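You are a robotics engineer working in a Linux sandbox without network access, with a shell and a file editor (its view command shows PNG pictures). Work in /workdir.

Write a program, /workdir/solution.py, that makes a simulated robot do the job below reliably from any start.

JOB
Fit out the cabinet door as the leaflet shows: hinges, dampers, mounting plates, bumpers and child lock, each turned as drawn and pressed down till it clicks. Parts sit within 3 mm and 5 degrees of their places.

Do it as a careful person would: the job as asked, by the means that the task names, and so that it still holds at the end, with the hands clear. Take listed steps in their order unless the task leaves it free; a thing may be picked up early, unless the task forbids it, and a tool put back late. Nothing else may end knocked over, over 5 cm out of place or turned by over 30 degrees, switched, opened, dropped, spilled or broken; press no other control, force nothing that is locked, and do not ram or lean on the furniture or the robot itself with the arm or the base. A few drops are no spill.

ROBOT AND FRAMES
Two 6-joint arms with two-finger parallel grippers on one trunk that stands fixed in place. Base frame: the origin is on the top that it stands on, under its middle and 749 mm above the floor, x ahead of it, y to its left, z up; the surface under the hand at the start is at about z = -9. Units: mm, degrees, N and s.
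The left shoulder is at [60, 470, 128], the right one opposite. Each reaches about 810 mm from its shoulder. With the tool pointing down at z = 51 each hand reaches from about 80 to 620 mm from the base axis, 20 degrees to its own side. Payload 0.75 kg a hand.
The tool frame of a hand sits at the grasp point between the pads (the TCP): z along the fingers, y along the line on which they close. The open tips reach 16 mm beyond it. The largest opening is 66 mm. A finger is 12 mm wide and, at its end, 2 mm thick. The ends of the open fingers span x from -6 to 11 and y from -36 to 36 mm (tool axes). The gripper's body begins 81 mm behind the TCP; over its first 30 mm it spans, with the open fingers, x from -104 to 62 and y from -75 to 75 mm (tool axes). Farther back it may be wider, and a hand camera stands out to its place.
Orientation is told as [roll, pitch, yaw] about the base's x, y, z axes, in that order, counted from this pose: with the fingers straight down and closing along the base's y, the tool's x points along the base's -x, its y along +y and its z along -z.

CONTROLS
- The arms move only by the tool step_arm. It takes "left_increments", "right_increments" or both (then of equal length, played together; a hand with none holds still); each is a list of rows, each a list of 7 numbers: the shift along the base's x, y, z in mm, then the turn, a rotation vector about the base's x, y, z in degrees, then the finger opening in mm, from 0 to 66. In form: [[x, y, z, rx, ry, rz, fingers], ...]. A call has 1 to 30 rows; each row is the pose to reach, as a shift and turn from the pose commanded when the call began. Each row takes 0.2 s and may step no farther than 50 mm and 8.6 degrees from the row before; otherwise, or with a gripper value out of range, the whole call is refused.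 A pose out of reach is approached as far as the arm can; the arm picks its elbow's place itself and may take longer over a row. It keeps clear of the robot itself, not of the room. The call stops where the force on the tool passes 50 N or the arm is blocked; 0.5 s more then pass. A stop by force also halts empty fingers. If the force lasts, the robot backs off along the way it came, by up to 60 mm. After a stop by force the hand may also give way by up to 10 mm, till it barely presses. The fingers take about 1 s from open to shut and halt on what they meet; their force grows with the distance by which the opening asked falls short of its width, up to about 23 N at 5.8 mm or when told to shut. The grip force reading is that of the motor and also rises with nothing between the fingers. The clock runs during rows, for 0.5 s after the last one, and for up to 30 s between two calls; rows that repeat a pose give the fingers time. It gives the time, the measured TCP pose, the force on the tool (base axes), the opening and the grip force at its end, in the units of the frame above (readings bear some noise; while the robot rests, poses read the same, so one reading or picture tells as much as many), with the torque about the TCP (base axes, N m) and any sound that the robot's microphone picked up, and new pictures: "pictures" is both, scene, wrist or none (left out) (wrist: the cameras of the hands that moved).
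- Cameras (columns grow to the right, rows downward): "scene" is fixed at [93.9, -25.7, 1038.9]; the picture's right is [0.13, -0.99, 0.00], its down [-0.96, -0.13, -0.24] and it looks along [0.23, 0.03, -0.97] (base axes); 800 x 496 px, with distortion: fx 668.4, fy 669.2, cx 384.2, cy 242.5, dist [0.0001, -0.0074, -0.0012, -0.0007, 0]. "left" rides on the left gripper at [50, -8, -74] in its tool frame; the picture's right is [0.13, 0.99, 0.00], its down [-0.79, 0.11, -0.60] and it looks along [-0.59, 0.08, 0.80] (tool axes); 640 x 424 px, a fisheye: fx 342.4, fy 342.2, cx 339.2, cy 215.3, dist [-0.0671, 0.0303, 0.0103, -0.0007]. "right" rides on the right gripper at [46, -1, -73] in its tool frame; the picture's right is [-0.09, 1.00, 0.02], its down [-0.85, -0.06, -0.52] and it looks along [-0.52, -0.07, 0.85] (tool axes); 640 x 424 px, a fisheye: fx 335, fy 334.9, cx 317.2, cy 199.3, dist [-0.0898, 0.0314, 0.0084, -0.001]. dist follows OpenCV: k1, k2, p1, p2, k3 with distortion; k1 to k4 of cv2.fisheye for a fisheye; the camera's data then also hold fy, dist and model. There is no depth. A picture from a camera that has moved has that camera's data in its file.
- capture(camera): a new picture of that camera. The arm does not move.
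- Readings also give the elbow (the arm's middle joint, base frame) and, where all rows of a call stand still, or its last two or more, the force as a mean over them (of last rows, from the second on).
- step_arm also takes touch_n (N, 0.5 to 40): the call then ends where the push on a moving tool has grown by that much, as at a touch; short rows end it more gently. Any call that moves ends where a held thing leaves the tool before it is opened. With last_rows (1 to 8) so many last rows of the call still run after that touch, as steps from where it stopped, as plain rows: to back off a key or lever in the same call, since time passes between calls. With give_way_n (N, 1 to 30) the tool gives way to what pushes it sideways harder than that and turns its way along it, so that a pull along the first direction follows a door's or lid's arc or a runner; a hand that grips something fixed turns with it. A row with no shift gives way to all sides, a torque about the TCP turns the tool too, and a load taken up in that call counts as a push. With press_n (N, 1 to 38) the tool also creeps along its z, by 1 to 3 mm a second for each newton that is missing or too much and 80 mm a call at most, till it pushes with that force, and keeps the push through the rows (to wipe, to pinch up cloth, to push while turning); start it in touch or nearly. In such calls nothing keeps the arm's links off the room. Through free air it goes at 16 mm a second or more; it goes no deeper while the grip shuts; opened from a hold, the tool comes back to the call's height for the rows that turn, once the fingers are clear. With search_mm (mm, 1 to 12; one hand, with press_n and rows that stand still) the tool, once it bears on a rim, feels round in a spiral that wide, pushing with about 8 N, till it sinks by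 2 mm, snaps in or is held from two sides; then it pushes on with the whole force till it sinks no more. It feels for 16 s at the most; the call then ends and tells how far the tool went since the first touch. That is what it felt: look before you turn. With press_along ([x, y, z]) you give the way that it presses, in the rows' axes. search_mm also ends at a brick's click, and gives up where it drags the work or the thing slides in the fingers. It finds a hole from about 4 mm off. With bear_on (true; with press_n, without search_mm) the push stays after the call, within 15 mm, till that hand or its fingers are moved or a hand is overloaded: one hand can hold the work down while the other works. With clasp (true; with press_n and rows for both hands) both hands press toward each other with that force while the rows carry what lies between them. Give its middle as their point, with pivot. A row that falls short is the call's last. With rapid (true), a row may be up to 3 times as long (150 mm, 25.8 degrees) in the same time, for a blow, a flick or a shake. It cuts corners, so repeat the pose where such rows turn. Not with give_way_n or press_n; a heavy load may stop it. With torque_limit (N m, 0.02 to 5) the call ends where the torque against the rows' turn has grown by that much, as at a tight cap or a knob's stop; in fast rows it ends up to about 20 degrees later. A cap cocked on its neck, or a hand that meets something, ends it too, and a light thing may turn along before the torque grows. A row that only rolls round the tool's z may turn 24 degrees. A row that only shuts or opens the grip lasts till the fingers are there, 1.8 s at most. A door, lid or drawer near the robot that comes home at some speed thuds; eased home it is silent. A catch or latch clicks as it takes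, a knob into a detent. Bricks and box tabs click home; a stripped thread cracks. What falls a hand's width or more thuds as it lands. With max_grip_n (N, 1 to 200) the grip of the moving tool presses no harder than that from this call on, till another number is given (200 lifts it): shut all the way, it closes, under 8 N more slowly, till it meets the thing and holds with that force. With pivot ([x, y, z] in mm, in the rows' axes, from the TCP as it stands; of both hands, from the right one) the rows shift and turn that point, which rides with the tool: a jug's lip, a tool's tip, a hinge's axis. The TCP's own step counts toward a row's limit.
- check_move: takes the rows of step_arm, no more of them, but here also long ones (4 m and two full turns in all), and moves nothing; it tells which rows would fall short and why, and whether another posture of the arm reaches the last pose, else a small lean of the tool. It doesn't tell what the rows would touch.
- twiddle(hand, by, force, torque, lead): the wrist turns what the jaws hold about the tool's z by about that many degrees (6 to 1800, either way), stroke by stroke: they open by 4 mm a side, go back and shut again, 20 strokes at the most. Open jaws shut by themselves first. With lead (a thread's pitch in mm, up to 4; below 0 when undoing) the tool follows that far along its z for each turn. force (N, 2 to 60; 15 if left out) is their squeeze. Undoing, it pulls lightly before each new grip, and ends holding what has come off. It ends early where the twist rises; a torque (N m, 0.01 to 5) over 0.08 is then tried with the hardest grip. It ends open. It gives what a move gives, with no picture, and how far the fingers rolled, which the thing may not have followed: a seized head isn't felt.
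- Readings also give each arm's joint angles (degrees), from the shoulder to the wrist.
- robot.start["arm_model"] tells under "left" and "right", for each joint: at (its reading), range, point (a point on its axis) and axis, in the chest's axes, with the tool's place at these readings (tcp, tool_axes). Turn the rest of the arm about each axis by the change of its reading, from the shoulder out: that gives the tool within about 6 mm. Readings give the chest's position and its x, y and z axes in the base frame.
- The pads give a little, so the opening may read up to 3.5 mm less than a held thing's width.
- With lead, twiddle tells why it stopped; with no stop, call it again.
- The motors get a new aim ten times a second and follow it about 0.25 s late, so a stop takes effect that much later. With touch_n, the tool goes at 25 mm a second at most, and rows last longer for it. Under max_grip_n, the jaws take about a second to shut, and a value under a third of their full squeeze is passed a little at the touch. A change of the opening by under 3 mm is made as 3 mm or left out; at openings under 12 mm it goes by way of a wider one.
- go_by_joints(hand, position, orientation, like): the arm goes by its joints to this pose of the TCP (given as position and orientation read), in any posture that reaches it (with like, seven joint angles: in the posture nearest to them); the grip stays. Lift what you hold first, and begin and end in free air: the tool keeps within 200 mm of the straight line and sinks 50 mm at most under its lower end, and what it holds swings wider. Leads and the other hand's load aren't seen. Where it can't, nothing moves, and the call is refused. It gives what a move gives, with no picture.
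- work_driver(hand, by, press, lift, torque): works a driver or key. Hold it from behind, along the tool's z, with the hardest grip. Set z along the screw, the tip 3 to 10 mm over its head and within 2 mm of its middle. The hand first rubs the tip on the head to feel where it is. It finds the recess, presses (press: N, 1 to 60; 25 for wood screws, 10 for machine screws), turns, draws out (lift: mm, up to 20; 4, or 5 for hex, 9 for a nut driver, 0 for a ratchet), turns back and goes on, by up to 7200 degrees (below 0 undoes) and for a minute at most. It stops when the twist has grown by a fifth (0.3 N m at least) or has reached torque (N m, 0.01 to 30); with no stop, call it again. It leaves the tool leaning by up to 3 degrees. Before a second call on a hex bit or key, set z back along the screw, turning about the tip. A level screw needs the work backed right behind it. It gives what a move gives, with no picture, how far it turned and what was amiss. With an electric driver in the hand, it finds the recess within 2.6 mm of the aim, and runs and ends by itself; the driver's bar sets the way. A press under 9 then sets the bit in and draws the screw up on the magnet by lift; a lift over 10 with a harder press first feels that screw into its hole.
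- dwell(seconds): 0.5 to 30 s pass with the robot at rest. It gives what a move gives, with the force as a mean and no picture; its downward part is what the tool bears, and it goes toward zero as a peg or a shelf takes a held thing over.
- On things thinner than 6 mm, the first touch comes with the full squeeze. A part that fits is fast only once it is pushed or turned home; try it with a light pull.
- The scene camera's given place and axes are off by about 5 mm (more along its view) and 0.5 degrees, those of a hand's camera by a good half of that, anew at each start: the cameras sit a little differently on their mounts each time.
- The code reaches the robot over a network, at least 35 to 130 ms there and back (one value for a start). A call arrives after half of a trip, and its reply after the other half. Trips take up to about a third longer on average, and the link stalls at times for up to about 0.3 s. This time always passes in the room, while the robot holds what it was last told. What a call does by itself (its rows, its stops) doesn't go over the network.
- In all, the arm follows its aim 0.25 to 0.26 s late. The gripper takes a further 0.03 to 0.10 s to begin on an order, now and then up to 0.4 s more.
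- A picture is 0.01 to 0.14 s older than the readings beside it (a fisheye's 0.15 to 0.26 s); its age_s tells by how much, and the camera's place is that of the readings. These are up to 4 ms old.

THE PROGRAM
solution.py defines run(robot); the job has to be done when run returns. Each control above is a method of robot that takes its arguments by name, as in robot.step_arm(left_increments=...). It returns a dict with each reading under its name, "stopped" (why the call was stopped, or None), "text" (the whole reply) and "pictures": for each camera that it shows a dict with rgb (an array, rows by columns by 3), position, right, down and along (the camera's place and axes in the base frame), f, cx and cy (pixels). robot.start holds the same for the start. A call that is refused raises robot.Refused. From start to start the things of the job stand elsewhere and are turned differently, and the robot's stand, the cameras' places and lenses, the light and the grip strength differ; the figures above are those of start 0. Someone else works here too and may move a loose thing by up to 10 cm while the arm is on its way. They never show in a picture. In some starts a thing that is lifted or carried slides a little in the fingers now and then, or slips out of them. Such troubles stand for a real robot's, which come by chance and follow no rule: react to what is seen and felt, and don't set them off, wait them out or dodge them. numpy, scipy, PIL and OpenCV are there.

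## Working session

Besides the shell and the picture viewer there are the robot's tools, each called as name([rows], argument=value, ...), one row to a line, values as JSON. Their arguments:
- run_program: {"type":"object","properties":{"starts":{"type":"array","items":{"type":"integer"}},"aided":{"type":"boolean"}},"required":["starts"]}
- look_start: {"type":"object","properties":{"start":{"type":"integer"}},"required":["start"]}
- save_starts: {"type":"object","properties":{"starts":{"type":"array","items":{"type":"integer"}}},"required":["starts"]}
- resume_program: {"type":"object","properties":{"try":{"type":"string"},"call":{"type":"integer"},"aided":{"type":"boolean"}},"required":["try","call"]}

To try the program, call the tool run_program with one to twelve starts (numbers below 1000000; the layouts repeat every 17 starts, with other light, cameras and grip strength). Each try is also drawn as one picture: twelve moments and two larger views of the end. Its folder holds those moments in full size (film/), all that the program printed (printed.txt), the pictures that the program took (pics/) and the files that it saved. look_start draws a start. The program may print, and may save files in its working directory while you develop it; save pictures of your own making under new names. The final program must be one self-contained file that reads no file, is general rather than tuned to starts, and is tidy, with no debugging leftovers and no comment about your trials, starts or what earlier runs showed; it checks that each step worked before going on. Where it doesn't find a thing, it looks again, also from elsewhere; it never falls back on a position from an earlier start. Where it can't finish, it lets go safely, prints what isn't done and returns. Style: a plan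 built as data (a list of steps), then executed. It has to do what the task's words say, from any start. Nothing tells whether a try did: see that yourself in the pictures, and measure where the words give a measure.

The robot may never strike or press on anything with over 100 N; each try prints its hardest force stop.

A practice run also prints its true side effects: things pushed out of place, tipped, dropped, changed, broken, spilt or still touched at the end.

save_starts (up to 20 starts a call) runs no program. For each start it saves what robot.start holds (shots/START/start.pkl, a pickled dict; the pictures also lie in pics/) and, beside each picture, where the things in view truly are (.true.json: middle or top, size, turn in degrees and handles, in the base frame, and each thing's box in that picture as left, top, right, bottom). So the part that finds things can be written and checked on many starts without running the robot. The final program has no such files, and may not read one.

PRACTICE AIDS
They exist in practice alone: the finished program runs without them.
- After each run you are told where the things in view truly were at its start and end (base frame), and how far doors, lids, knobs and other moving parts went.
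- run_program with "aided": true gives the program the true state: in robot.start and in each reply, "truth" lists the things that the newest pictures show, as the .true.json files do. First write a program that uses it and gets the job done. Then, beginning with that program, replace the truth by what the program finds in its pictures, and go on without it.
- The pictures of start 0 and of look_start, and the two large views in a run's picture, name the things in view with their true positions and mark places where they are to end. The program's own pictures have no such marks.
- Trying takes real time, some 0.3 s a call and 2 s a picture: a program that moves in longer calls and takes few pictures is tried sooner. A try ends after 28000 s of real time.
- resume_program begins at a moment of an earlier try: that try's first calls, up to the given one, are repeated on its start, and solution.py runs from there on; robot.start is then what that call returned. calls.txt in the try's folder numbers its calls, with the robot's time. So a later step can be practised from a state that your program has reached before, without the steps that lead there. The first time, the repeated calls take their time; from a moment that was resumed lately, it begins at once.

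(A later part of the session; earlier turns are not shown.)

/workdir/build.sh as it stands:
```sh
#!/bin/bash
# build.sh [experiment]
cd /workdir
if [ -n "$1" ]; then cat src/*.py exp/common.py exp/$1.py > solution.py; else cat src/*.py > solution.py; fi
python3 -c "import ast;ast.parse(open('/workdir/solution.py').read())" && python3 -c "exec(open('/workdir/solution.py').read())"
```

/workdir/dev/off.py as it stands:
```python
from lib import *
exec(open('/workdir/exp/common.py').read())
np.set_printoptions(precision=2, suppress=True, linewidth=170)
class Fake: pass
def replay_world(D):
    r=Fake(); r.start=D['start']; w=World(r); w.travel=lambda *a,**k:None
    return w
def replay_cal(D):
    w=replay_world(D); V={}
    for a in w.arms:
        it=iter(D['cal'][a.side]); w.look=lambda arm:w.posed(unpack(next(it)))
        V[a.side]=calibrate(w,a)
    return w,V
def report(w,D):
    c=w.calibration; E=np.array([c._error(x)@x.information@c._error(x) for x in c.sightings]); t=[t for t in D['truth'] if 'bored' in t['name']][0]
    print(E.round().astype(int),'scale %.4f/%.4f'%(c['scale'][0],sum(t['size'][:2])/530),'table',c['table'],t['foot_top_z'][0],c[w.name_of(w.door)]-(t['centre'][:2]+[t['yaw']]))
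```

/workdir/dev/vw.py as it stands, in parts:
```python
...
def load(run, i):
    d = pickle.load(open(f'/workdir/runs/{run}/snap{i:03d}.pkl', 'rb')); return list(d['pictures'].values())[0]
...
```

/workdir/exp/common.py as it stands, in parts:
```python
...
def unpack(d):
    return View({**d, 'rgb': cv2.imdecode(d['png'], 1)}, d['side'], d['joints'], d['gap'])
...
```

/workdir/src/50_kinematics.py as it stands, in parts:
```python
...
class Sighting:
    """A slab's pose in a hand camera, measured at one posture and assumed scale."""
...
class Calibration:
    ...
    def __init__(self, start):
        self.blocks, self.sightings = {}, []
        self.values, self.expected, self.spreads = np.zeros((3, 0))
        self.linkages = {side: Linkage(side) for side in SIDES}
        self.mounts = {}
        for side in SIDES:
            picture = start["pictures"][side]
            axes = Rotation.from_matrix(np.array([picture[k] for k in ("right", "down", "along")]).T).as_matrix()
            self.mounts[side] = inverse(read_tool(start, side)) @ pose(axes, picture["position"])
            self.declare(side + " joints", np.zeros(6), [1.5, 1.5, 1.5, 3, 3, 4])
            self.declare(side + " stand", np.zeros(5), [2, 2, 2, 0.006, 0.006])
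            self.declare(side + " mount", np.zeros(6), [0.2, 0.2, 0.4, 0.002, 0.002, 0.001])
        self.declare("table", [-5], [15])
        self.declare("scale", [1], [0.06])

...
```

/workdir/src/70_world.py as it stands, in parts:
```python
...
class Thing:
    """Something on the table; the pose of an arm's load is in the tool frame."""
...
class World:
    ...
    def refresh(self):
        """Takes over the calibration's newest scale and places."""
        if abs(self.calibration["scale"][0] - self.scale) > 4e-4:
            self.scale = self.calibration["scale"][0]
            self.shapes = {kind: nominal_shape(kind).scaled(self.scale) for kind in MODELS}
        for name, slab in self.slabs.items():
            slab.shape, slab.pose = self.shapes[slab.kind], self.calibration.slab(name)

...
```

View /workdir/tmp/m.png

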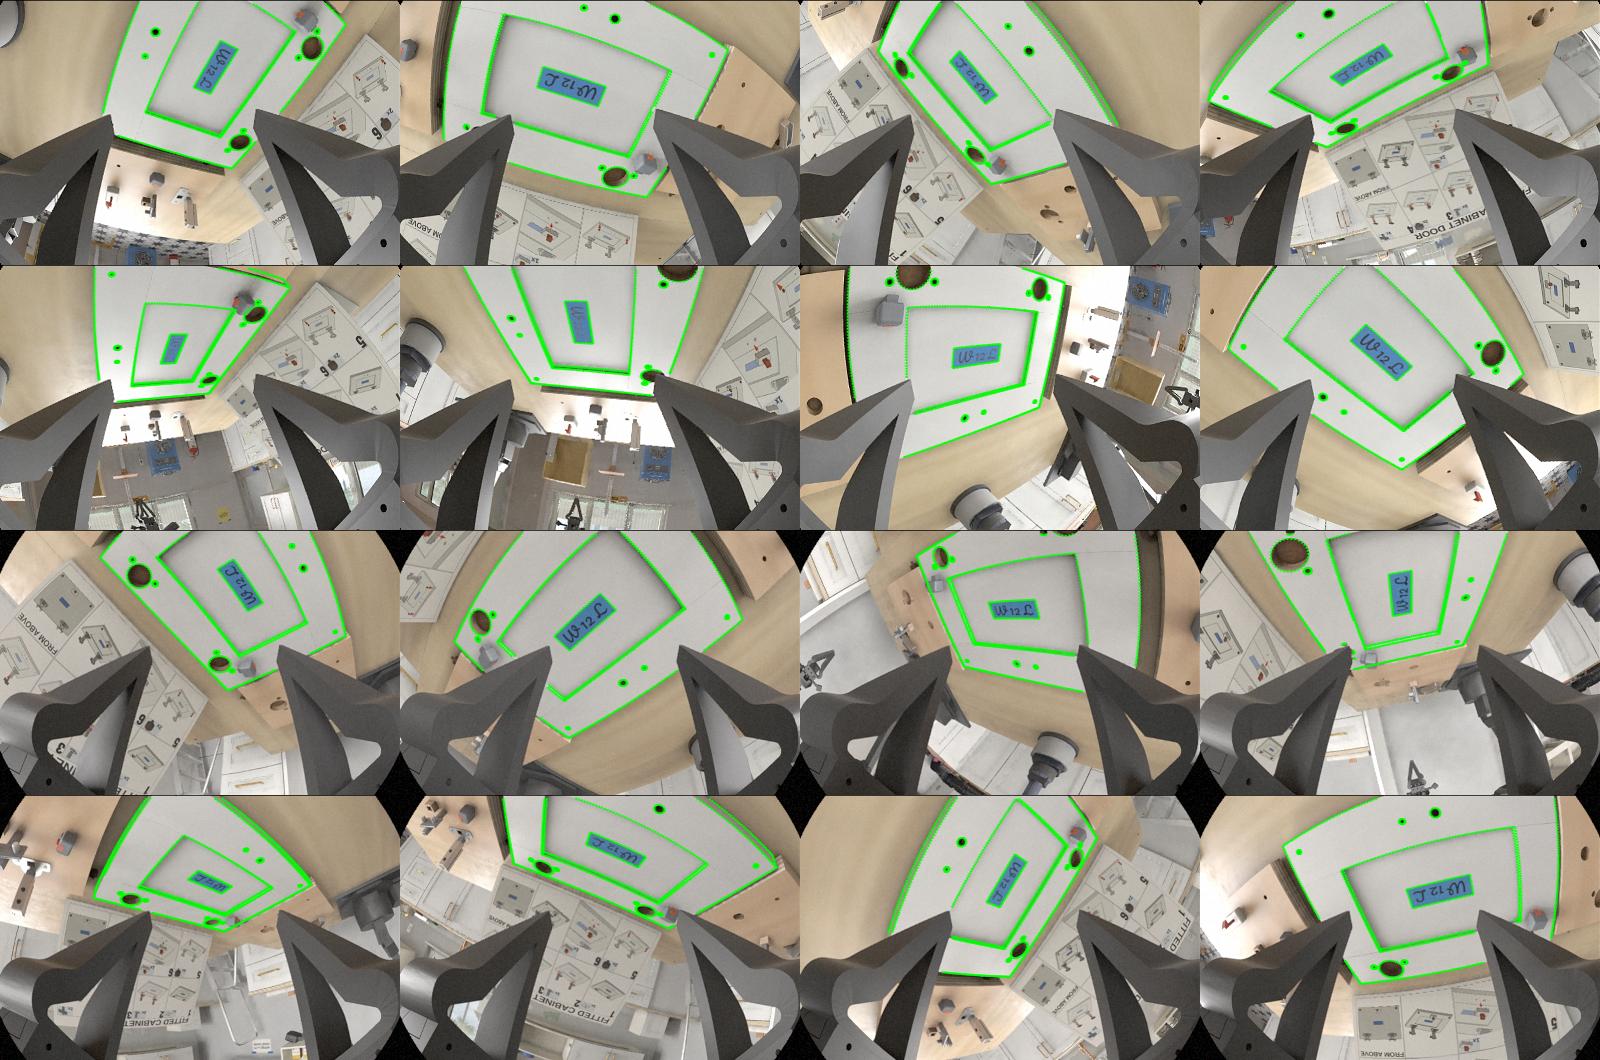

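run_program(starts=[102,103,104,105,106,107,108,110], aided=true)

```text
start 102: the program ran to its end; ended at 402 s after 248 calls; force stops 0; side effects: none; picture: runs/013_start102/film.png
truly, at the start (base frame, mm): bored cabinet door middle [350.0, 55.0, 2.0], turned -88.0 degrees; cup hinge middle [399.0, 335.0, 45.0], turned -104.0 degrees; cup hinge middle [445.0, -240.0, 45.0], turned -90.0 degrees; hinge damper middle [321.0, 233.0, 0.0], turned 165.0 degrees; hinge damper middle [422.0, -130.0, 0.0], turned -96.0 degrees; mounting plate middle [348.0, 369.0, 43.0], turned 58.0 degrees; mounting plate middle [383.0, -257.0, 43.0], turned 88.0 degrees; door bumper middle [317.0, 461.0, -2.0], turned 54.0 degrees; door bumper middle [331.0, -342.0, -2.0], turned -40.0 degrees; child lock middle [195.0, -253.0, 5.0], turned -85.0 degrees; second hinge board middle [375.0, -239.0, 10.0], turned -90.0 degrees; first hinge board middle [331.0, 351.0, 10.0], turned -104.0 degrees
truly, at the end (base frame, mm): bored cabinet door middle [350.0, 55.0, 2.0], turned -88.0 degrees; cup hinge middle [399.0, 335.0, 45.0], turned -104.0 degrees; cup hinge middle [445.0, -240.0, 45.0], turned -90.0 degrees; hinge damper middle [321.0, 233.0, 0.0], turned 165.0 degrees; hinge damper middle [422.0, -130.0, 0.0], turned -96.0 degrees; mounting plate middle [348.0, 369.0, 43.0], turned 58.0 degrees; mounting plate middle [383.0, -257.0, 43.0], turned 88.0 degrees; door bumper middle [317.0, 461.0, -2.0], turned 54.0 degrees; door bumper middle [331.0, -342.0, -2.0], turned -40.0 degrees; child lock middle [195.0, -253.0, 5.0], turned -85.0 degrees; first hinge board middle [331.0, 351.0, 10.0], turned -104.0 degrees; second hinge board middle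 [375.0, -239.0, 10.0], turned -90.0 degrees
38 [ 2.71  6.31 21.24] [1.04] [-8.9] [344.25  55.95 -87.29] [4, 4, 4, 4, 4, 4, 4, 4, 4]

start 103: the program ran to its end; ended at 390 s after 248 calls; force stops 0; side effects: none; picture: runs/013_start103/film.png
truly, at the start (base frame, mm): bored cabinet door middle [333.0, 44.0, 3.0], turned 173.0 degrees; cup hinge middle [366.0, 329.0, 42.0], turned -98.0 degrees; cup hinge middle [374.0, -216.0, 42.0], turned -103.0 degrees; hinge damper middle [421.0, 306.0, 3.0], turned -108.0 degrees; hinge damper middle [318.0, -155.0, 21.0], turned -130.0 degrees; mounting plate middle [321.0, 375.0, 41.0], turned 80.0 degrees; mounting plate middle [304.0, -220.0, 41.0], turned 84.0 degrees; door bumper middle [276.0, 445.0, 1.0], turned 79.0 degrees; door bumper middle [419.0, -103.0, 0.0], turned 141.0 degrees; child lock middle [170.0, -232.0, 6.0], turned 60.0 degrees; second hinge board middle [313.0, -202.0, 10.0], turned -103.0 degrees; first hinge board middle [303.0, 338.0, 10.0], turned -98.0 degrees; door leaflet middle [605.0, 39.0, 123.0], turned -93.0 degrees
truly, at the end (base frame, mm): bored cabinet door middle [325.0, 94.0, 3.0], turned 172.0 degrees; cup hinge middle [366.0, 329.0, 42.0], turned -98.0 degrees; cup hinge middle [374.0, -216.0, 42.0], turned -103.0 degrees; hinge damper middle [421.0, 306.0, 3.0], turned -108.0 degrees; hinge damper middle [318.0, -155.0, 21.0], turned -130.0 degrees; mounting plate middle [321.0, 375.0, 41.0], turned 80.0 degrees; mounting plate middle [304.0, -220.0, 41.0], turned 84.0 degrees; door bumper middle [276.0, 445.0, 1.0], turned 79.0 degrees; door bumper middle [419.0, -103.0, 0.0], turned 141.0 degrees; child lock middle [170.0, -232.0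, 6.0], turned 60.0 degrees; first hinge board middle [303.0, 338.0, 10.0], turned -98.0 degrees; second hinge board middle [313.0, -202.0, 10.0], turned -103.0 degrees
35 [  2.43  31.46 231.33] [0.94] [-6.75] [326.91  45.87 172.97] [4, 4, 4, 4, 4, 4, 4, 4, 4]

start 104: the program ran to its end; ended at 393 s after 247 calls; force stops 0; side effects: none; picture: runs/013_start104/film.png
truly, at the start (base frame, mm): bored cabinet door middle [273.0, -39.0, 1.0], turned 86.0 degrees; cup hinge middle [378.0, 245.0, 43.0], turned -102.0 degrees; cup hinge middle [356.0, -301.0, 43.0], turned -91.0 degrees; hinge damper middle [254.0, 146.0, 1.0], turned 90.0 degrees; hinge damper middle [414.0, -267.0, 1.0], turned 89.0 degrees; mounting plate middle [315.0, 315.0, 41.0], turned -107.0 degrees; mounting plate middle [300.0, -338.0, 41.0], turned 91.0 degrees; door bumper middle [227.0, 225.0, 15.0], turned 117.0 degrees; door bumper middle [213.0, -247.0, 15.0], turned 149.0 degrees; child lock middle [211.0, -338.0, 30.0], turned -91.0 degrees; second hinge board middle [288.0, -299.0, 9.0], turned -91.0 degrees; first hinge board middle [312.0, 259.0, 9.0], turned -102.0 degrees; door leaflet middle [557.0, -181.0, 115.0], turned -96.0 degrees
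truly, at the end (base frame, mm): bored cabinet door middle [273.0, -39.0, 1.0], turned 86.0 degrees; cup hinge middle [378.0, 245.0, 43.0], turned -102.0 degrees; cup hinge middle [356.0, -301.0, 43.0], turned -91.0 degrees; hinge damper middle [254.0, 146.0, 1.0], turned 90.0 degrees; hinge damper middle [414.0, -267.0, 1.0], turned 89.0 degrees; mounting plate middle [315.0, 315.0, 41.0], turned -107.0 degrees; mounting plate middle [300.0, -338.0, 41.0], turned 91.0 degrees; door bumper middle [227.0, 225.0, 15.0], turned 117.0 degrees; door bumper middle [213.0, -247.0, 15.0], turned 149.0 degrees; child lock middle [211.0, -338.0, 30.0], turned -91.0 degrees; second hinge board middle [288.0, -299.0, 9.0], turned -91.0 degrees; first hinge board middle [312.0, 259.0, 9.0], turned -102.0 degrees; door leaflet middle [557.0, -181.0, 115.0], turned -96.0 degrees
35 [ 3.14 10.02 79.26] [1.02] [-9.92] [274.24 -40.96  85.2 ] [4, 4, 4, 4, 4, 4, 4, 4, 4]

start 105: the program ran to its end; ended at 378 s after 242 calls; force stops 0; side effects: none; picture: runs/013_start105/film.png
truly, at the start (base frame, mm): bored cabinet door middle [313.0, 44.0, 4.0], turned -3.0 degrees; cup hinge middle [387.0, 293.0, 46.0], turned -103.0 degrees; cup hinge middle [357.0, -220.0, 46.0], turned -82.0 degrees; hinge damper middle [248.0, 192.0, 7.0], turned -41.0 degrees; hinge damper middle [243.0, -352.0, 7.0], turned -16.0 degrees; mounting plate middle [348.0, 340.0, 44.0], turned 51.0 degrees; mounting plate middle [307.0, -258.0, 44.0], turned 108.0 degrees; door bumper middle [236.0, 276.0, 18.0], turned -75.0 degrees; door bumper middle [216.0, -136.0, 1.0], turned -166.0 degrees; child lock middle [184.0, -383.0, 7.0], turned 156.0 degrees; second hinge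 board middle [290.0, -228.0, 12.0], turned -84.0 degrees; first hinge board middle [322.0, 308.0, 12.0], turned -103.0 degrees
truly, at the end (base frame, mm): bored cabinet door middle [313.0, 44.0, 4.0], turned -3.0 degrees; cup hinge middle [387.0, 293.0, 46.0], turned -103.0 degrees; cup hinge middle [357.0, -220.0, 46.0], turned -82.0 degrees; hinge damper middle [248.0, 192.0, 7.0], turned -41.0 degrees; hinge damper middle [243.0, -352.0, 7.0], turned -16.0 degrees; mounting plate middle [348.0, 340.0, 44.0], turned 51.0 degrees; mounting plate middle [307.0, -258.0, 44.0], turned 108.0 degrees; door bumper middle [236.0, 276.0, 18.0], turned -75.0 degrees; door bumper middle [216.0, -136.0, 1.0], turned -166.0 degrees; child lock middle [184.0, -383.0, 7.0], turned 156.0 degrees; first hinge board middle [322.0, 308.0, 12.0], turned -103.0 degrees; second hinge board middle [290.0, -228.0, 12.0], turned -84.0 degrees
38 [ 2.84 18.1  88.07] [1.01] [-6.93] [313.85  40.56  -3.55] [4, 4, 4, 4, 4, 4, 4, 4, 2]

start 106: the program ran to its end; ended at 395 s after 247 calls; force stops 0; side effects: none; picture: runs/013_start106/film.png
truly, at the start (base frame, mm): bored cabinet door middle [320.0, 14.0, 4.0], turned -88.0 degrees; cup hinge middle [336.0, 267.0, 44.0], turned -90.0 degrees; cup hinge middle [379.0, -280.0, 44.0], turned -90.0 degrees; hinge damper middle [369.0, 417.0, 2.0], turned 176.0 degrees; hinge damper middle [372.0, -175.0, 4.0], turned 161.0 degrees; mounting plate middle [283.0, 317.0, 42.0], turned 93.0 degrees; mounting plate middle [299.0, -339.0, 42.0], turned 73.0 degrees; door bumper middle [198.0, 220.0, 17.0], turned -66.0 degrees; door bumper middle [241.0, -232.0, 17.0], turned -24.0 degrees; child lock middle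 [333.0, -403.0, 6.0], turned 24.0 degrees; first hinge board middle [272.0, 268.0, 11.0], turned -90.0 degrees; second hinge board middle [314.0, -280.0, 11.0], turned -90.0 degrees
truly, at the end (base frame, mm): bored cabinet door middle [320.0, 14.0, 4.0], turned -88.0 degrees; cup hinge middle [336.0, 267.0, 44.0], turned -90.0 degrees; cup hinge middle [379.0, -280.0, 44.0], turned -90.0 degrees; hinge damper middle [369.0, 417.0, 2.0], turned 176.0 degrees; hinge damper middle [372.0, -175.0, 4.0], turned 161.0 degrees; mounting plate middle [283.0, 317.0, 42.0], turned 93.0 degrees; mounting plate middle [299.0, -339.0, 42.0], turned 73.0 degrees; door bumper middle [198.0, 220.0, 17.0], turned -66.0 degrees; door bumper middle [241.0, -232.0, 17.0], turned -24.0 degrees; child lock middle [333.0, -403.0, 6.0], turned 24.0 degrees; second hinge board middle [314.0, -280.0, 11.0], turned -90.0 degrees; first hinge board middle [272.0, 268.0, 11.0], turned -90.0 degrees
36 [  2.81   8.22 137.97] [0.97] [-6.51] [313.51  12.63 -87.99] [4, 4, 4, 4, 4, 4, 4, 4, 4]

start 107: the program ran to its end; ended at 382 s after 247 calls; force stops 0; side effects: none; picture: runs/013_start107/film.png
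truly, at the start (base frame, mm): bored cabinet door middle [379.0, 40.0, 3.0], turned -90.0 degrees; cup hinge middle [466.0, 365.0, 47.0], turned -82.0 degrees; cup hinge middle [432.0, -236.0, 47.0], turned -94.0 degrees; hinge damper middle [420.0, 214.0, 4.0], turned 91.0 degrees; hinge damper middle [361.0, -138.0, 32.0], turned 35.0 degrees; mounting plate middle [400.0, 388.0, 46.0], turned 78.0 degrees; mounting plate middle [369.0, -273.0, 46.0], turned 82.0 degrees; door bumper middle [489.0, -308.0, 0.0], turned 132.0 degrees; child lock middle [221.0, -353.0, 6.0], turned -21.0 degrees; second hinge board middle [360.0, -234.0, 12.0], turned -92.0 degrees; first hinge board middle [395.0, 355.0, 12.0], turned -82.0 degrees
truly, at the end (base frame, mm): bored cabinet door middle [379.0, 40.0, 3.0], turned -90.0 degrees; cup hinge middle [466.0, 365.0, 47.0], turned -82.0 degrees; cup hinge middle [432.0, -236.0, 47.0], turned -94.0 degrees; hinge damper middle [420.0, 214.0, 4.0], turned 91.0 degrees; hinge damper middle [361.0, -138.0, 32.0], turned 35.0 degrees; mounting plate middle [400.0, 388.0, 46.0], turned 78.0 degrees; mounting plate middle [369.0, -273.0, 46.0], turned 82.0 degrees; door bumper middle [523.0, 431.0, 0.0], turned 81.0 degrees; door bumper middle [489.0, -308.0, 0.0], turned 132.0 degrees; child lock middle [221.0, -353.0, 6.0], turned -21.0 degrees; first hinge board middle [395.0, 355.0, 12.0], turned -82.0 degrees; second hinge board middle [360.0, -234.0, 12.0], turned -92.0 degrees
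39 [   2.73   40.28 1073.05] [1.07] [-6.87] [382.68  35.77 -90.97] [4, 4, 4, 4, 4, 4, 4, 4, 4]

start 108: the program ran to its end; ended at 387 s after 247 calls; force stops 0; side effects: none; picture: runs/013_start108/film.png
truly, at the start (base frame, mm): bored cabinet door middle [350.0, 85.0, 4.0], turned -82.0 degrees; cup hinge middle [406.0, 355.0, 45.0], turned -85.0 degrees; cup hinge middle [453.0, -193.0, 45.0], turned -87.0 degrees; hinge damper middle [192.0, 257.0, 7.0], turned -137.0 degrees; hinge damper middle [249.0, -320.0, 7.0], turned -93.0 degrees; mounting plate middle [319.0, 408.0, 44.0], turned 72.0 degrees; mounting plate middle [396.0, -226.0, 44.0], turned 96.0 degrees; door bumper middle [410.0, -90.0, 0.0], turned 82.0 degrees; child lock middle [499.0, -277.0, 32.0], turned -123.0 degrees; second hinge board middle [386.0, -198.0, 11.0], turned -85.0 degrees; door leaflet middle [634.0, 9.0, 118.0], turned -85.0 degrees; first hinge board middle [338.0, 350.0, 11.0], turned -85.0 degrees
truly, at the end (base frame, mm): bored cabinet door middle [350.0, 85.0, 4.0], turned -82.0 degrees; cup hinge middle [406.0, 355.0, 45.0], turned -85.0 degrees; cup hinge middle [453.0, -193.0, 45.0], turned -87.0 degrees; hinge damper middle [192.0, 257.0, 7.0], turned -137.0 degrees; hinge damper middle [249.0, -320.0, 7.0], turned -93.0 degrees; mounting plate middle [319.0, 408.0, 44.0], turned 72.0 degrees; mounting plate middle [396.0, -226.0, 44.0], turned 96.0 degrees; door bumper middle [362.0, 453.0, 0.0], turned 69.0 degrees; door bumper middle [410.0, -90.0, 0.0], turned 82.0 degrees; child lock middle [499.0, -277.0, 32.0], turned -123.0 degrees; first hinge board middle [338.0, 350.0, 11.0], turned -85.0 degrees; second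 hinge board middle [386.0, -198.0, 11.0], turned -85.0 degrees
38 [  4.79  59.24 262.47] [1.01] [-6.97] [359.37  89.16 -81.2 ] [4, 4, 4, 4, 4, 4, 4, 4, 4]

start 110: the program ran to its end; ended at 395 s after 247 calls; force stops 0; side effects: none; picture: runs/013_start110/film.png
truly, at the start (base frame, mm): bored cabinet door middle [377.0, 76.0, 4.0], turned -179.0 degrees; cup hinge middle [396.0, 374.0, 48.0], turned -89.0 degrees; cup hinge middle [417.0, -231.0, 48.0], turned -96.0 degrees; hinge damper middle [463.0, 350.0, 5.0], turned -2.0 degrees; hinge damper middle [322.0, -423.0, 5.0], turned 124.0 degrees; mounting plate middle [349.0, 409.0, 46.0], turned 72.0 degrees; mounting plate middle [360.0, -244.0, 46.0], turned 69.0 degrees; door bumper middle [361.0, 221.0, 1.0], turned 74.0 degrees; door bumper middle [346.0, -172.0, 16.0], turned -170.0 degrees; child lock middle [288.0, -336.0, 7.0], turned -126.0 degrees; second hinge board middle [347.0, -224.0, 12.0], turned -96.0 degrees; first hinge board middle [325.0, 373.0, 12.0], turned -89.0 degrees
truly, at the end (base frame, mm): bored cabinet door middle [377.0, 76.0, 4.0], turned -179.0 degrees; cup hinge middle [396.0, 374.0, 48.0], turned -89.0 degrees; cup hinge middle [417.0, -231.0, 48.0], turned -96.0 degrees; hinge damper middle [463.0, 350.0, 5.0], turned -2.0 degrees; hinge damper middle [322.0, -423.0, 5.0], turned 124.0 degrees; mounting plate middle [349.0, 409.0, 46.0], turned 72.0 degrees; mounting plate middle [360.0, -244.0, 46.0], turned 69.0 degrees; door bumper middle [361.0, 221.0, 1.0], turned 74.0 degrees; door bumper middle [346.0, -172.0, 16.0], turned -170.0 degrees; child lock middle [288.0, -336.0, 7.0], turned -126.0 degrees; first hinge board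 middle [325.0, 373.0, 12.0], turned -89.0 degrees; second hinge board middle [347.0, -224.0, 12.0], turned -96.0 degrees
36 [ 2.16  5.46 14.78] [1.06] [-7.39] [380.32  70.54 180.54] [4, 4, 4, 4, 4, 4, 4, 4, 4]
```

run_program(starts=[111,112,113,114,115,116,117,118], aided=true)

```text
start 111: the program ran to its end; ended at 374 s after 242 calls; force stops 0; side effects: none; picture: runs/014_start111/film.png
truly, at the start (base frame, mm): bored cabinet door middle [334.0, 38.0, 2.0], turned -83.0 degrees; cup hinge middle [387.0, 347.0, 43.0], turned -75.0 degrees; cup hinge middle [420.0, -217.0, 43.0], turned -76.0 degrees; hinge damper middle [218.0, 421.0, 2.0], turned 66.0 degrees; hinge damper middle [463.0, -140.0, 2.0], turned -7.0 degrees; mounting plate middle [312.0, 387.0, 41.0], turned 100.0 degrees; mounting plate middle [358.0, -289.0, 41.0], turned 91.0 degrees; door bumper middle [225.0, 234.0, -2.0], turned -110.0 degrees; door bumper middle [232.0, -242.0, -2.0], turned 115.0 degrees; child lock middle [237.0, -325.0, 4.0], turned 89.0 degrees; door leaflet middle [629.0, -6.0, 123.0], turned -85.0 degrees; second hinge board middle [355.0, -233.0, 9.0], turned -76.0 degrees; first hinge board middle [322.0, 330.0, 9.0], turned -75.0 degrees
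truly, at the end (base frame, mm): bored cabinet door middle [334.0, 38.0, 2.0], turned -83.0 degrees; cup hinge middle [387.0, 347.0, 43.0], turned -75.0 degrees; cup hinge middle [420.0, -217.0, 43.0], turned -76.0 degrees; hinge damper middle [218.0, 421.0, 2.0], turned 66.0 degrees; hinge damper middle [463.0, -140.0, 2.0], turned -7.0 degrees; mounting plate middle [312.0, 387.0, 41.0], turned 100.0 degrees; mounting plate middle [358.0, -289.0, 41.0], turned 91.0 degrees; door bumper middle [225.0, 234.0, -2.0], turned -110.0 degrees; door bumper middle [232.0, -242.0, -2.0], turned 115.0 degrees; child lock middle [237.0, -325.0, 4.0], turned 89.0 degrees; first hinge board middle [322.0, 330.0, 9.0], turned -75.0 degrees; second hinge board middle [355.0, -233.0, 9.0], turned -76.0 degrees
35 [ 2.34  6.75 13.66] [1.] [-8.64] [330.55  40.53 -82.77] [4, 2, 4, 4, 4, 4, 4, 4, 4]

start 112: the program ran to its end; ended at 389 s after 242 calls; force stops 0; side effects: none; picture: runs/014_start112/film.png
truly, at the start (base frame, mm): bored cabinet door middle [194.0, 27.0, 9.0], turned -98.0 degrees; cup hinge middle [350.0, 311.0, 48.0], turned -94.0 degrees; cup hinge middle [315.0, -230.0, 48.0], turned -92.0 degrees; hinge damper middle [400.0, 224.0, 9.0], turned -22.0 degrees; hinge damper middle [188.0, -331.0, 9.0], turned 171.0 degrees; mounting plate middle [296.0, 335.0, 47.0], turned 74.0 degrees; mounting plate middle [245.0, -288.0, 47.0], turned 104.0 degrees; door bumper middle [244.0, 412.0, 6.0], turned -14.0 degrees; door bumper middle [371.0, -283.0, 6.0], turned 24.0 degrees; child lock middle [179.0, -264.0, 36.0], turned -92.0 degrees; first hinge board middle [286.0, 314.0, 16.0], turned -93.0 degrees; second hinge board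 middle [252.0, -228.0, 16.0], turned -92.0 degrees
truly, at the end (base frame, mm): bored cabinet door middle [194.0, 27.0, 9.0], turned -98.0 degrees; cup hinge middle [350.0, 311.0, 48.0], turned -94.0 degrees; cup hinge middle [315.0, -230.0, 48.0], turned -92.0 degrees; hinge damper middle [400.0, 224.0, 9.0], turned -22.0 degrees; hinge damper middle [188.0, -331.0, 9.0], turned 171.0 degrees; mounting plate middle [296.0, 335.0, 47.0], turned 74.0 degrees; mounting plate middle [245.0, -288.0, 47.0], turned 104.0 degrees; door bumper middle [244.0, 412.0, 6.0], turned -14.0 degrees; door bumper middle [371.0, -283.0, 6.0], turned 24.0 degrees; child lock middle [179.0, -264.0, 36.0], turned -92.0 degrees; first hinge board middle [286.0, 314.0, 16.0], turned -93.0 degrees; second hinge board middle [252.0, -228.0, 16.0], turned -92.0 degrees
33 [ 2.56 10.26 61.66] [0.95] [0.2] [190.26  25.16 -96.99] [4, 4, 4, 4, 4, 4, 4, 4, 4]

start 113: the program ran to its end; ended at 380 s after 248 calls; force stops 0; side effects: none; picture: runs/014_start113/film.png
truly, at the start (base frame, mm): bored cabinet door middle [292.0, 25.0, 2.0], turned -92.0 degrees; cup hinge middle [379.0, 305.0, 44.0], turned -97.0 degrees; cup hinge middle [349.0, -267.0, 44.0], turned -107.0 degrees; hinge damper middle [309.0, 445.0, 2.0], turned 18.0 degrees; hinge damper middle [161.0, -212.0, 2.0], turned -109.0 degrees; mounting plate middle [326.0, 337.0, 42.0], turned 93.0 degrees; mounting plate middle [279.0, -258.0, 42.0], turned 85.0 degrees; door bumper middle [229.0, 272.0, 16.0], turned 110.0 degrees; door bumper middle [229.0, -338.0, -2.0], turned -55.0 degrees; child lock middle [198.0, -264.0, 31.0], turned -107.0 degrees; first hinge board middle [311.0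, 313.0, 10.0], turned -97.0 degrees; second hinge board middle [283.0, -247.0, 10.0], turned -107.0 degrees
truly, at the end (base frame, mm): bored cabinet door middle [292.0, 25.0, 2.0], turned -92.0 degrees; cup hinge middle [379.0, 305.0, 44.0], turned -97.0 degrees; cup hinge middle [349.0, -267.0, 44.0], turned -107.0 degrees; hinge damper middle [309.0, 445.0, 2.0], turned 18.0 degrees; hinge damper middle [161.0, -212.0, 2.0], turned -109.0 degrees; mounting plate middle [326.0, 337.0, 42.0], turned 93.0 degrees; mounting plate middle [279.0, -258.0, 42.0], turned 85.0 degrees; door bumper middle [229.0, 272.0, 16.0], turned 110.0 degrees; door bumper middle [229.0, -338.0, -2.0], turned -55.0 degrees; child lock middle [198.0, -264.0, 31.0], turned -107.0 degrees; first hinge board middle [311.0, 313.0, 10.0], turned -97.0 degrees; second hinge board middle [283.0, -247.0, 10.0], turned -107.0 degrees
38 [ 2.16  8.58 23.27] [1.02] [-8.75] [292.97  24.97 -92.48] [4, 4, 4, 4, 4, 4, 4, 4, 4]

start 114: the program ran to its end; ended at 388 s after 247 calls; force stops 0; side effects: none; picture: runs/014_start114/film.png
truly, at the start (base frame, mm): bored cabinet door middle [403.0, 64.0, 5.0], turned -82.0 degrees; cup hinge middle [361.0, 346.0, 46.0], turned -88.0 degrees; cup hinge middle [434.0, -216.0, 46.0], turned -83.0 degrees; hinge damper middle [288.0, 293.0, 24.0], turned 111.0 degrees; hinge damper middle [506.0, -203.0, 5.0], turned 121.0 degrees; mounting plate middle [277.0, 369.0, 45.0], turned 94.0 degrees; mounting plate middle [375.0, -270.0, 45.0], turned 91.0 degrees; door bumper middle [430.0, 346.0, 1.0], turned 71.0 degrees; door bumper middle [332.0, -126.0, 1.0], turned 41.0 degrees; child lock middle [295.0, -269.0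, 34.0], turned -85.0 degrees; second hinge board middle [367.0, -222.0, 12.0], turned -85.0 degrees; door leaflet middle [640.0, 24.0, 121.0], turned -84.0 degrees; first hinge board middle [293.0, 344.0, 12.0], turned -88.0 degrees
truly, at the end (base frame, mm): bored cabinet door middle [403.0, 64.0, 5.0], turned -82.0 degrees; cup hinge middle [361.0, 346.0, 46.0], turned -88.0 degrees; cup hinge middle [434.0, -216.0, 46.0], turned -83.0 degrees; hinge damper middle [288.0, 293.0, 24.0], turned 111.0 degrees; hinge damper middle [506.0, -203.0, 5.0], turned 121.0 degrees; mounting plate middle [277.0, 369.0, 45.0], turned 94.0 degrees; mounting plate middle [375.0, -270.0, 45.0], turned 91.0 degrees; door bumper middle [430.0, 346.0, 1.0], turned 71.0 degrees; door bumper middle [332.0, -126.0, 1.0], turned 41.0 degrees; child lock middle [295.0, -269.0, 34.0], turned -85.0 degrees; first hinge board middle [293.0, 344.0, 12.0], turned -88.0 degrees; second hinge board middle [367.0, -222.0, 12.0], turned -85.0 degrees
37 [  2.25   8.02 107.56] [1.01] [-5.46] [397.07  63.51 -82.37] [4, 4, 4, 4, 4, 4, 4, 4, 4]

start 115: the program ran to its end; ended at 391 s after 248 calls; force stops 0; side effects: none; picture: runs/014_start115/film.png
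truly, at the start (base frame, mm): bored cabinet door middle [399.0, 99.0, 9.0], turned -80.0 degrees; cup hinge middle [406.0, 367.0, 52.0], turned -91.0 degrees; cup hinge middle [479.0, -162.0, 52.0], turned -77.0 degrees; hinge damper middle [311.0, 256.0, 9.0], turned 107.0 degrees; hinge damper middle [445.0, -293.0, 9.0], turned 91.0 degrees; mounting plate middle [349.0, 392.0, 50.0], turned 81.0 degrees; mounting plate middle [425.0, -199.0, 50.0], turned 103.0 degrees; door bumper middle [209.0, 351.0, 5.0], turned -1.0 degrees; door bumper middle [309.0, -298.0, 5.0], turned -54.0 degrees; child lock middle [266.0, -185.0, 12.0], turned 103.0 degrees; door leaflet middle [638.0, 135.0, 123.0], turned -85.0 degrees; second hinge board middle [411.0, -175.0, 17.0], turned -79.0 degrees; first hinge board middle [337.0, 368.0, 17.0], turned -91.0 degrees
truly, at the end (base frame, mm): bored cabinet door middle [399.0, 99.0, 9.0], turned -80.0 degrees; cup hinge middle [406.0, 367.0, 52.0], turned -91.0 degrees; cup hinge middle [479.0, -162.0, 52.0], turned -77.0 degrees; hinge damper middle [311.0, 256.0, 9.0], turned 107.0 degrees; hinge damper middle [445.0, -293.0, 9.0], turned 91.0 degrees; mounting plate middle [349.0, 392.0, 50.0], turned 81.0 degrees; mounting plate middle [425.0, -199.0, 50.0], turned 103.0 degrees; door bumper middle [209.0, 351.0, 5.0], turned -1.0 degrees; door bumper middle [309.0, -298.0, 5.0], turned -54.0 degrees; child lock middle [266.0, -185.0, 12.0], turned 103.0 degrees; first hinge board middle [337.0, 368.0, 17.0], turned -91.0 degrees; second hinge board middle [411.0, -175.0, 17.0], turned -79.0 degrees
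37 [  4.33  11.38 190.41] [1.04] [-1.86] [392.13 102.99 -79.34] [4, 4, 4, 4, 4, 4, 4, 4, 4]

start 116: the program ran to its end; ended at 390 s after 249 calls; force stops 0; side effects: none; picture: runs/014_start116/film.png
truly, at the start (base frame, mm): bored cabinet door middle [292.0, 43.0, 9.0], turned -10.0 degrees; cup hinge middle [447.0, 277.0, 22.0], turned -145.0 degrees; cup hinge middle [405.0, -349.0, 10.0], turned 140.0 degrees; hinge damper middle [400.0, 290.0, 28.0], turned 0.0 degrees; hinge damper middle [250.0, -127.0, 12.0], turned -155.0 degrees; mounting plate middle [300.0, 331.0, 49.0], turned 155.0 degrees; mounting plate middle [309.0, -275.0, 49.0], turned 92.0 degrees; door bumper middle [243.0, 360.0, 6.0], turned -170.0 degrees; door bumper middle [158.0, -274.0, 6.0], turned -160.0 degrees; child lock middle [134.0, -315.0, 12.0], turned -105.0 degrees; first hinge board middle [355.0, 314.0, 17.0], turned -21.0 degrees; second hinge board middle [281.0, -240.0, 17.0], turned -83.0 degrees
truly, at the end (base frame, mm): bored cabinet door middle [292.0, 43.0, 9.0], turned -10.0 degrees; cup hinge middle [447.0, 277.0, 22.0], turned -145.0 degrees; cup hinge middle [405.0, -349.0, 10.0], turned 140.0 degrees; hinge damper middle [400.0, 290.0, 28.0], turned 0.0 degrees; hinge damper middle [250.0, -127.0, 12.0], turned -155.0 degrees; mounting plate middle [300.0, 331.0, 49.0], turned 155.0 degrees; mounting plate middle [309.0, -275.0, 49.0], turned 92.0 degrees; door bumper middle [243.0, 360.0, 6.0], turned -170.0 degrees; door bumper middle [158.0, -274.0, 6.0], turned -160.0 degrees; child lock middle [134.0, -315.0, 12.0], turned -105.0 degrees; first hinge board middle [355.0, 314.0, 17.0], turned -21.0 degrees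; second hinge board middle [281.0, -240.0, 17.0], turned -83.0 degrees
35 [ 2.42  5.52 26.06] [1.01] [-1.3] [290.    44.24  -9.25] [4, 4, 4, 4, 4, 4, 4, 4, 4]

start 117: the program ran to its end; ended at 376 s after 247 calls; force stops 0; side effects: none; picture: runs/014_start117/film.png
truly, at the start (base frame, mm): bored cabinet door middle [341.0, 24.0, 3.0], turned -85.0 degrees; cup hinge middle [375.0, 290.0, 46.0], turned -87.0 degrees; cup hinge middle [473.0, -173.0, 16.0], turned -137.0 degrees; hinge damper middle [403.0, 403.0, 3.0], turned -107.0 degrees; hinge damper middle [264.0, -363.0, 3.0], turned -125.0 degrees; mounting plate middle [296.0, 351.0, 45.0], turned 80.0 degrees; mounting plate middle [346.0, -300.0, 45.0], turned 108.0 degrees; door bumper middle [445.0, 216.0, -1.0], turned -148.0 degrees; door bumper middle [406.0, -222.0, 13.0], turned -11.0 degrees; child lock middle [272.0, -286.0, 33.0], turned -85.0 degrees; second hinge board middle [349.0, -237.0, 11.0], turned -85.0 degrees; first hinge board middle [303.0, 286.0, 11.0], turned -87.0 degrees
truly, at the end (base frame, mm): bored cabinet door middle [341.0, 24.0, 3.0], turned -85.0 degrees; cup hinge middle [375.0, 290.0, 46.0], turned -87.0 degrees; cup hinge middle [473.0, -173.0, 16.0], turned -137.0 degrees; hinge damper middle [403.0, 403.0, 3.0], turned -107.0 degrees; hinge damper middle [264.0, -363.0, 3.0], turned -125.0 degrees; mounting plate middle [296.0, 351.0, 45.0], turned 80.0 degrees; mounting plate middle [346.0, -300.0, 45.0], turned 108.0 degrees; door bumper middle [445.0, 216.0, -1.0], turned -148.0 degrees; door bumper middle [406.0, -222.0, 13.0], turned -11.0 degrees; child lock middle [272.0, -286.0, 33.0], turned -85.0 degrees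; first hinge board middle [303.0, 286.0, 11.0], turned -87.0 degrees; second hinge board middle [349.0, -237.0, 11.0], turned -85.0 degrees
37 [  2.96 377.46 726.69] [1.07] [-8.17] [343.07  20.43 -85.77] [4, 4, 4, 4, 4, 4, 4, 4, 4]

start 118: the program ran to its end; ended at 391 s after 248 calls; force stops 0; side effects: none; picture: runs/014_start118/film.png
truly, at the start (base frame, mm): bored cabinet door middle [328.0, 83.0, 10.0], turned -180.0 degrees; cup hinge middle [369.0, 341.0, 51.0], turned -79.0 degrees; cup hinge middle [428.0, -113.0, 20.0], turned 30.0 degrees; hinge damper middle [286.0, 436.0, 10.0], turned -160.0 degrees; hinge damper middle [363.0, -321.0, 10.0], turned -17.0 degrees; mounting plate middle [315.0, 379.0, 49.0], turned 97.0 degrees; mounting plate middle [309.0, -241.0, 49.0], turned 114.0 degrees; door bumper middle [301.0, 228.0, 7.0], turned -93.0 degrees; door bumper middle [296.0, -320.0, 8.0], turned -155.0 degrees; child lock middle [220.0, -268.0, 38.0], turned -82.0 degrees; first hinge board middle [304.0, 332.0, 18.0], turned -82.0 degrees; second hinge board middle [288.0, -219.0, 18.0], turned -82.0 degrees; door leaflet middle [582.0, -51.0, 123.0], turned -92.0 degrees
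truly, at the end (base frame, mm): bored cabinet door middle [328.0, 83.0, 10.0], turned -180.0 degrees; cup hinge middle [369.0, 341.0, 51.0], turned -79.0 degrees; cup hinge middle [428.0, -113.0, 20.0], turned 30.0 degrees; hinge damper middle [286.0, 436.0, 10.0], turned -160.0 degrees; hinge damper middle [363.0, -321.0, 10.0], turned -17.0 degrees; mounting plate middle [315.0, 379.0, 49.0], turned 97.0 degrees; mounting plate middle [309.0, -241.0, 49.0], turned 114.0 degrees; door bumper middle [301.0, 228.0, 7.0], turned -93.0 degrees; door bumper middle [296.0, -320.0, 8.0], turned -155.0 degrees; child lock middle [220.0, -268.0, 38.0], turned -82.0 degrees; first hinge board middle [304.0, 332.0, 18.0], turned -82.0 degrees; second hinge board middle [288.0, -219.0, 18.0], turned -82.0 degrees
37 [ 2.43  8.39 17.2 ] [0.99] [0.95] [ 329.04   80.74 -180.4 ] [4, 4, 4, 4, 4, 4, 4, 4, 4]
```

```bash
cd /workdir
rm -rf runs/01[234]_start*/pics; du -sh runs
```

```text
1.5G	runs
```

```bash
cd /workdir && sed -i 's/np.zeros(5), \[2, 2, 2, 0.006, 0.006\]/np.zeros(5), [4, 4, 2, 0.006, 0.006]/' src/50_kinematics.py && cat >> exp/common.py <<'EOF'
def start_key(start): return '%d_%d' % (start['left_position'][0] * 10, start['right_position'][2] * 10)
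def cal_state(w):
    c = w.calibration
    return dict(v={k: getattr(c, k) for k in ('blocks', 'values', 'expected', 'spreads', 'mounts')}, s=[vars(x) for x in c.sightings], slabs={n: t.kind for n, t in w.slabs.items()})
def cal_restore(w, S):
    c = w.calibration; vars(c).update(copy.deepcopy(S['v'])); c.sightings = [Sighting(**x) for x in S['s']]
    w.slabs = {n: Thing(k, None, None) for n, k in S['slabs'].items()}; w.refresh()
EOF
cat > dev/mkcal.py <<'EOF'
from off import *
for f in sorted(glob.glob('../runs/01[234]_start*/data.pkl'))[int(sys.argv[1])::2]:
    D=pickle.load(open(f,'rb')); w,V=replay_cal(D); print(f[8:20],end=' '); report(w,D)
    pickle.dump((cal_state(w),D['truth']),open(f"../tmp/cal_{start_key(D['start'])}.pkl",'wb'))
EOF
cd dev; export OMP_NUM_THREADS=1 OPENBLAS_NUM_THREADS=1; (python3 mkcal.py 0 & python3 mkcal.py 1; wait) | tr -s ' '
```

```text
013_start102 [3 2 2 2 3 1 1 2 1 2 2 3 2 1 1 1] scale 1.0467/1.0434 table [-9.25] -9.0 [-6.12 1.06 0.71]
013_start104 [17 2 2 2 1 2 1 1 1 1 3 1 19 1 1 2] scale 1.0150/1.0170 table [-9.97] -10.0 [ 1.25 -1.95 -0.75]
013_start106 [2 3 2 3 3 1 3 3 1 2 2 2 6 3 1 1] scale 0.9703/0.9698 table [-6.56] -6.0 [-6.95 -1.11 0.02]
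013_start108 [ 0 1 1 1 2 1 1 1 7 108 6 8 7 4 2 27] scale 1.0070/1.0075 table [-7.32] -7.0 [9.48 4.31 0.86]
014_start111 [3 1 2 2 4 0 3 3 2 1 1 3 2 1 2 0] scale 1.0041/1.0038 table [-8.67] -9.0 [-4.04 2.57 0.2 ]
014_start113 [1 1 1 3 1 1 2 1 1 2 3 3 3 1 2 1] scale 1.0229/1.0226 table [-8.84] -9.0 [ 1.04 0.4 -0.4 ]
014_start115 [7 2 1 2 2 2 6 5 1 4 1 4 7 5 3 6] scale 1.0388/1.0377 table [-2.04] -2.0 [-7.33 4.78 0.75]
014_start117 [3 1 4 2 0 2 2 2 2 2 1 4 3 1 2 1] scale 1.0699/1.0679 table [-8.46] -9.0 [ 1.96 -3.2 -0.73]
012_start7/d [2 1 2 2 2 2 3 1 1 9 4 5 2 4 1 1] scale 1.0658/1.0660 table [-10.07] -10.0 [ 2. -3.1 -0.38]
013_start103 [2 0 2 1 3 6 2 1 2 3 3 2 1 1 1 1] scale 0.9435/0.9434 table [-6.82] -7.0 [-6.49 1.79 -0.11]
013_start105 [2 2 2 1 2 2 2 2 2 6 2 1 3 2 2 1] scale 1.0116/1.0094 table [-6.98] -6.0 [ 0.61 -3.57 -0.59]
013_start107 [10 3 3 1 37 1 1 2 2 4 1 1 2 1 1 1] scale 1.0711/1.0698 table [-6.92] -8.0 [ 3. -3.66 -0.84]
013_start110 [1 0 2 0 3 0 1 1 3 5 2 2 2 2 1 4] scale 1.0578/1.0585 table [-7.44] -7.0 [ 2.82 -5.28 359.54]
014_start112 [2 1 1 1 9 4 2 3 0 2 3 0 4 2 1 1] scale 0.9491/0.9491 table [0.32] -1.0 [-3.56 -1.96 0.93]
014_start114 [10 2 2 1 4 1 2 2 1 6 3 0 1 1 1 2] scale 1.0116/1.0094 table [-5.61] -6.0 [-6.03 -0.31 -0.38]
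014_start116 [2 3 1 1 2 2 1 3 1 2 1 1 1 1 1 2] scale 1.0059/1.0075 table [-1.38] -1.0 [-2.64 1.22 0.71]
014_start118 [0 1 2 5 3 3 3 1 2 3 1 2 2 1 0 3] scale 0.9901/0.9906 table [0.85] 0.0 [ 0.8 -1.99 -0.42]
```

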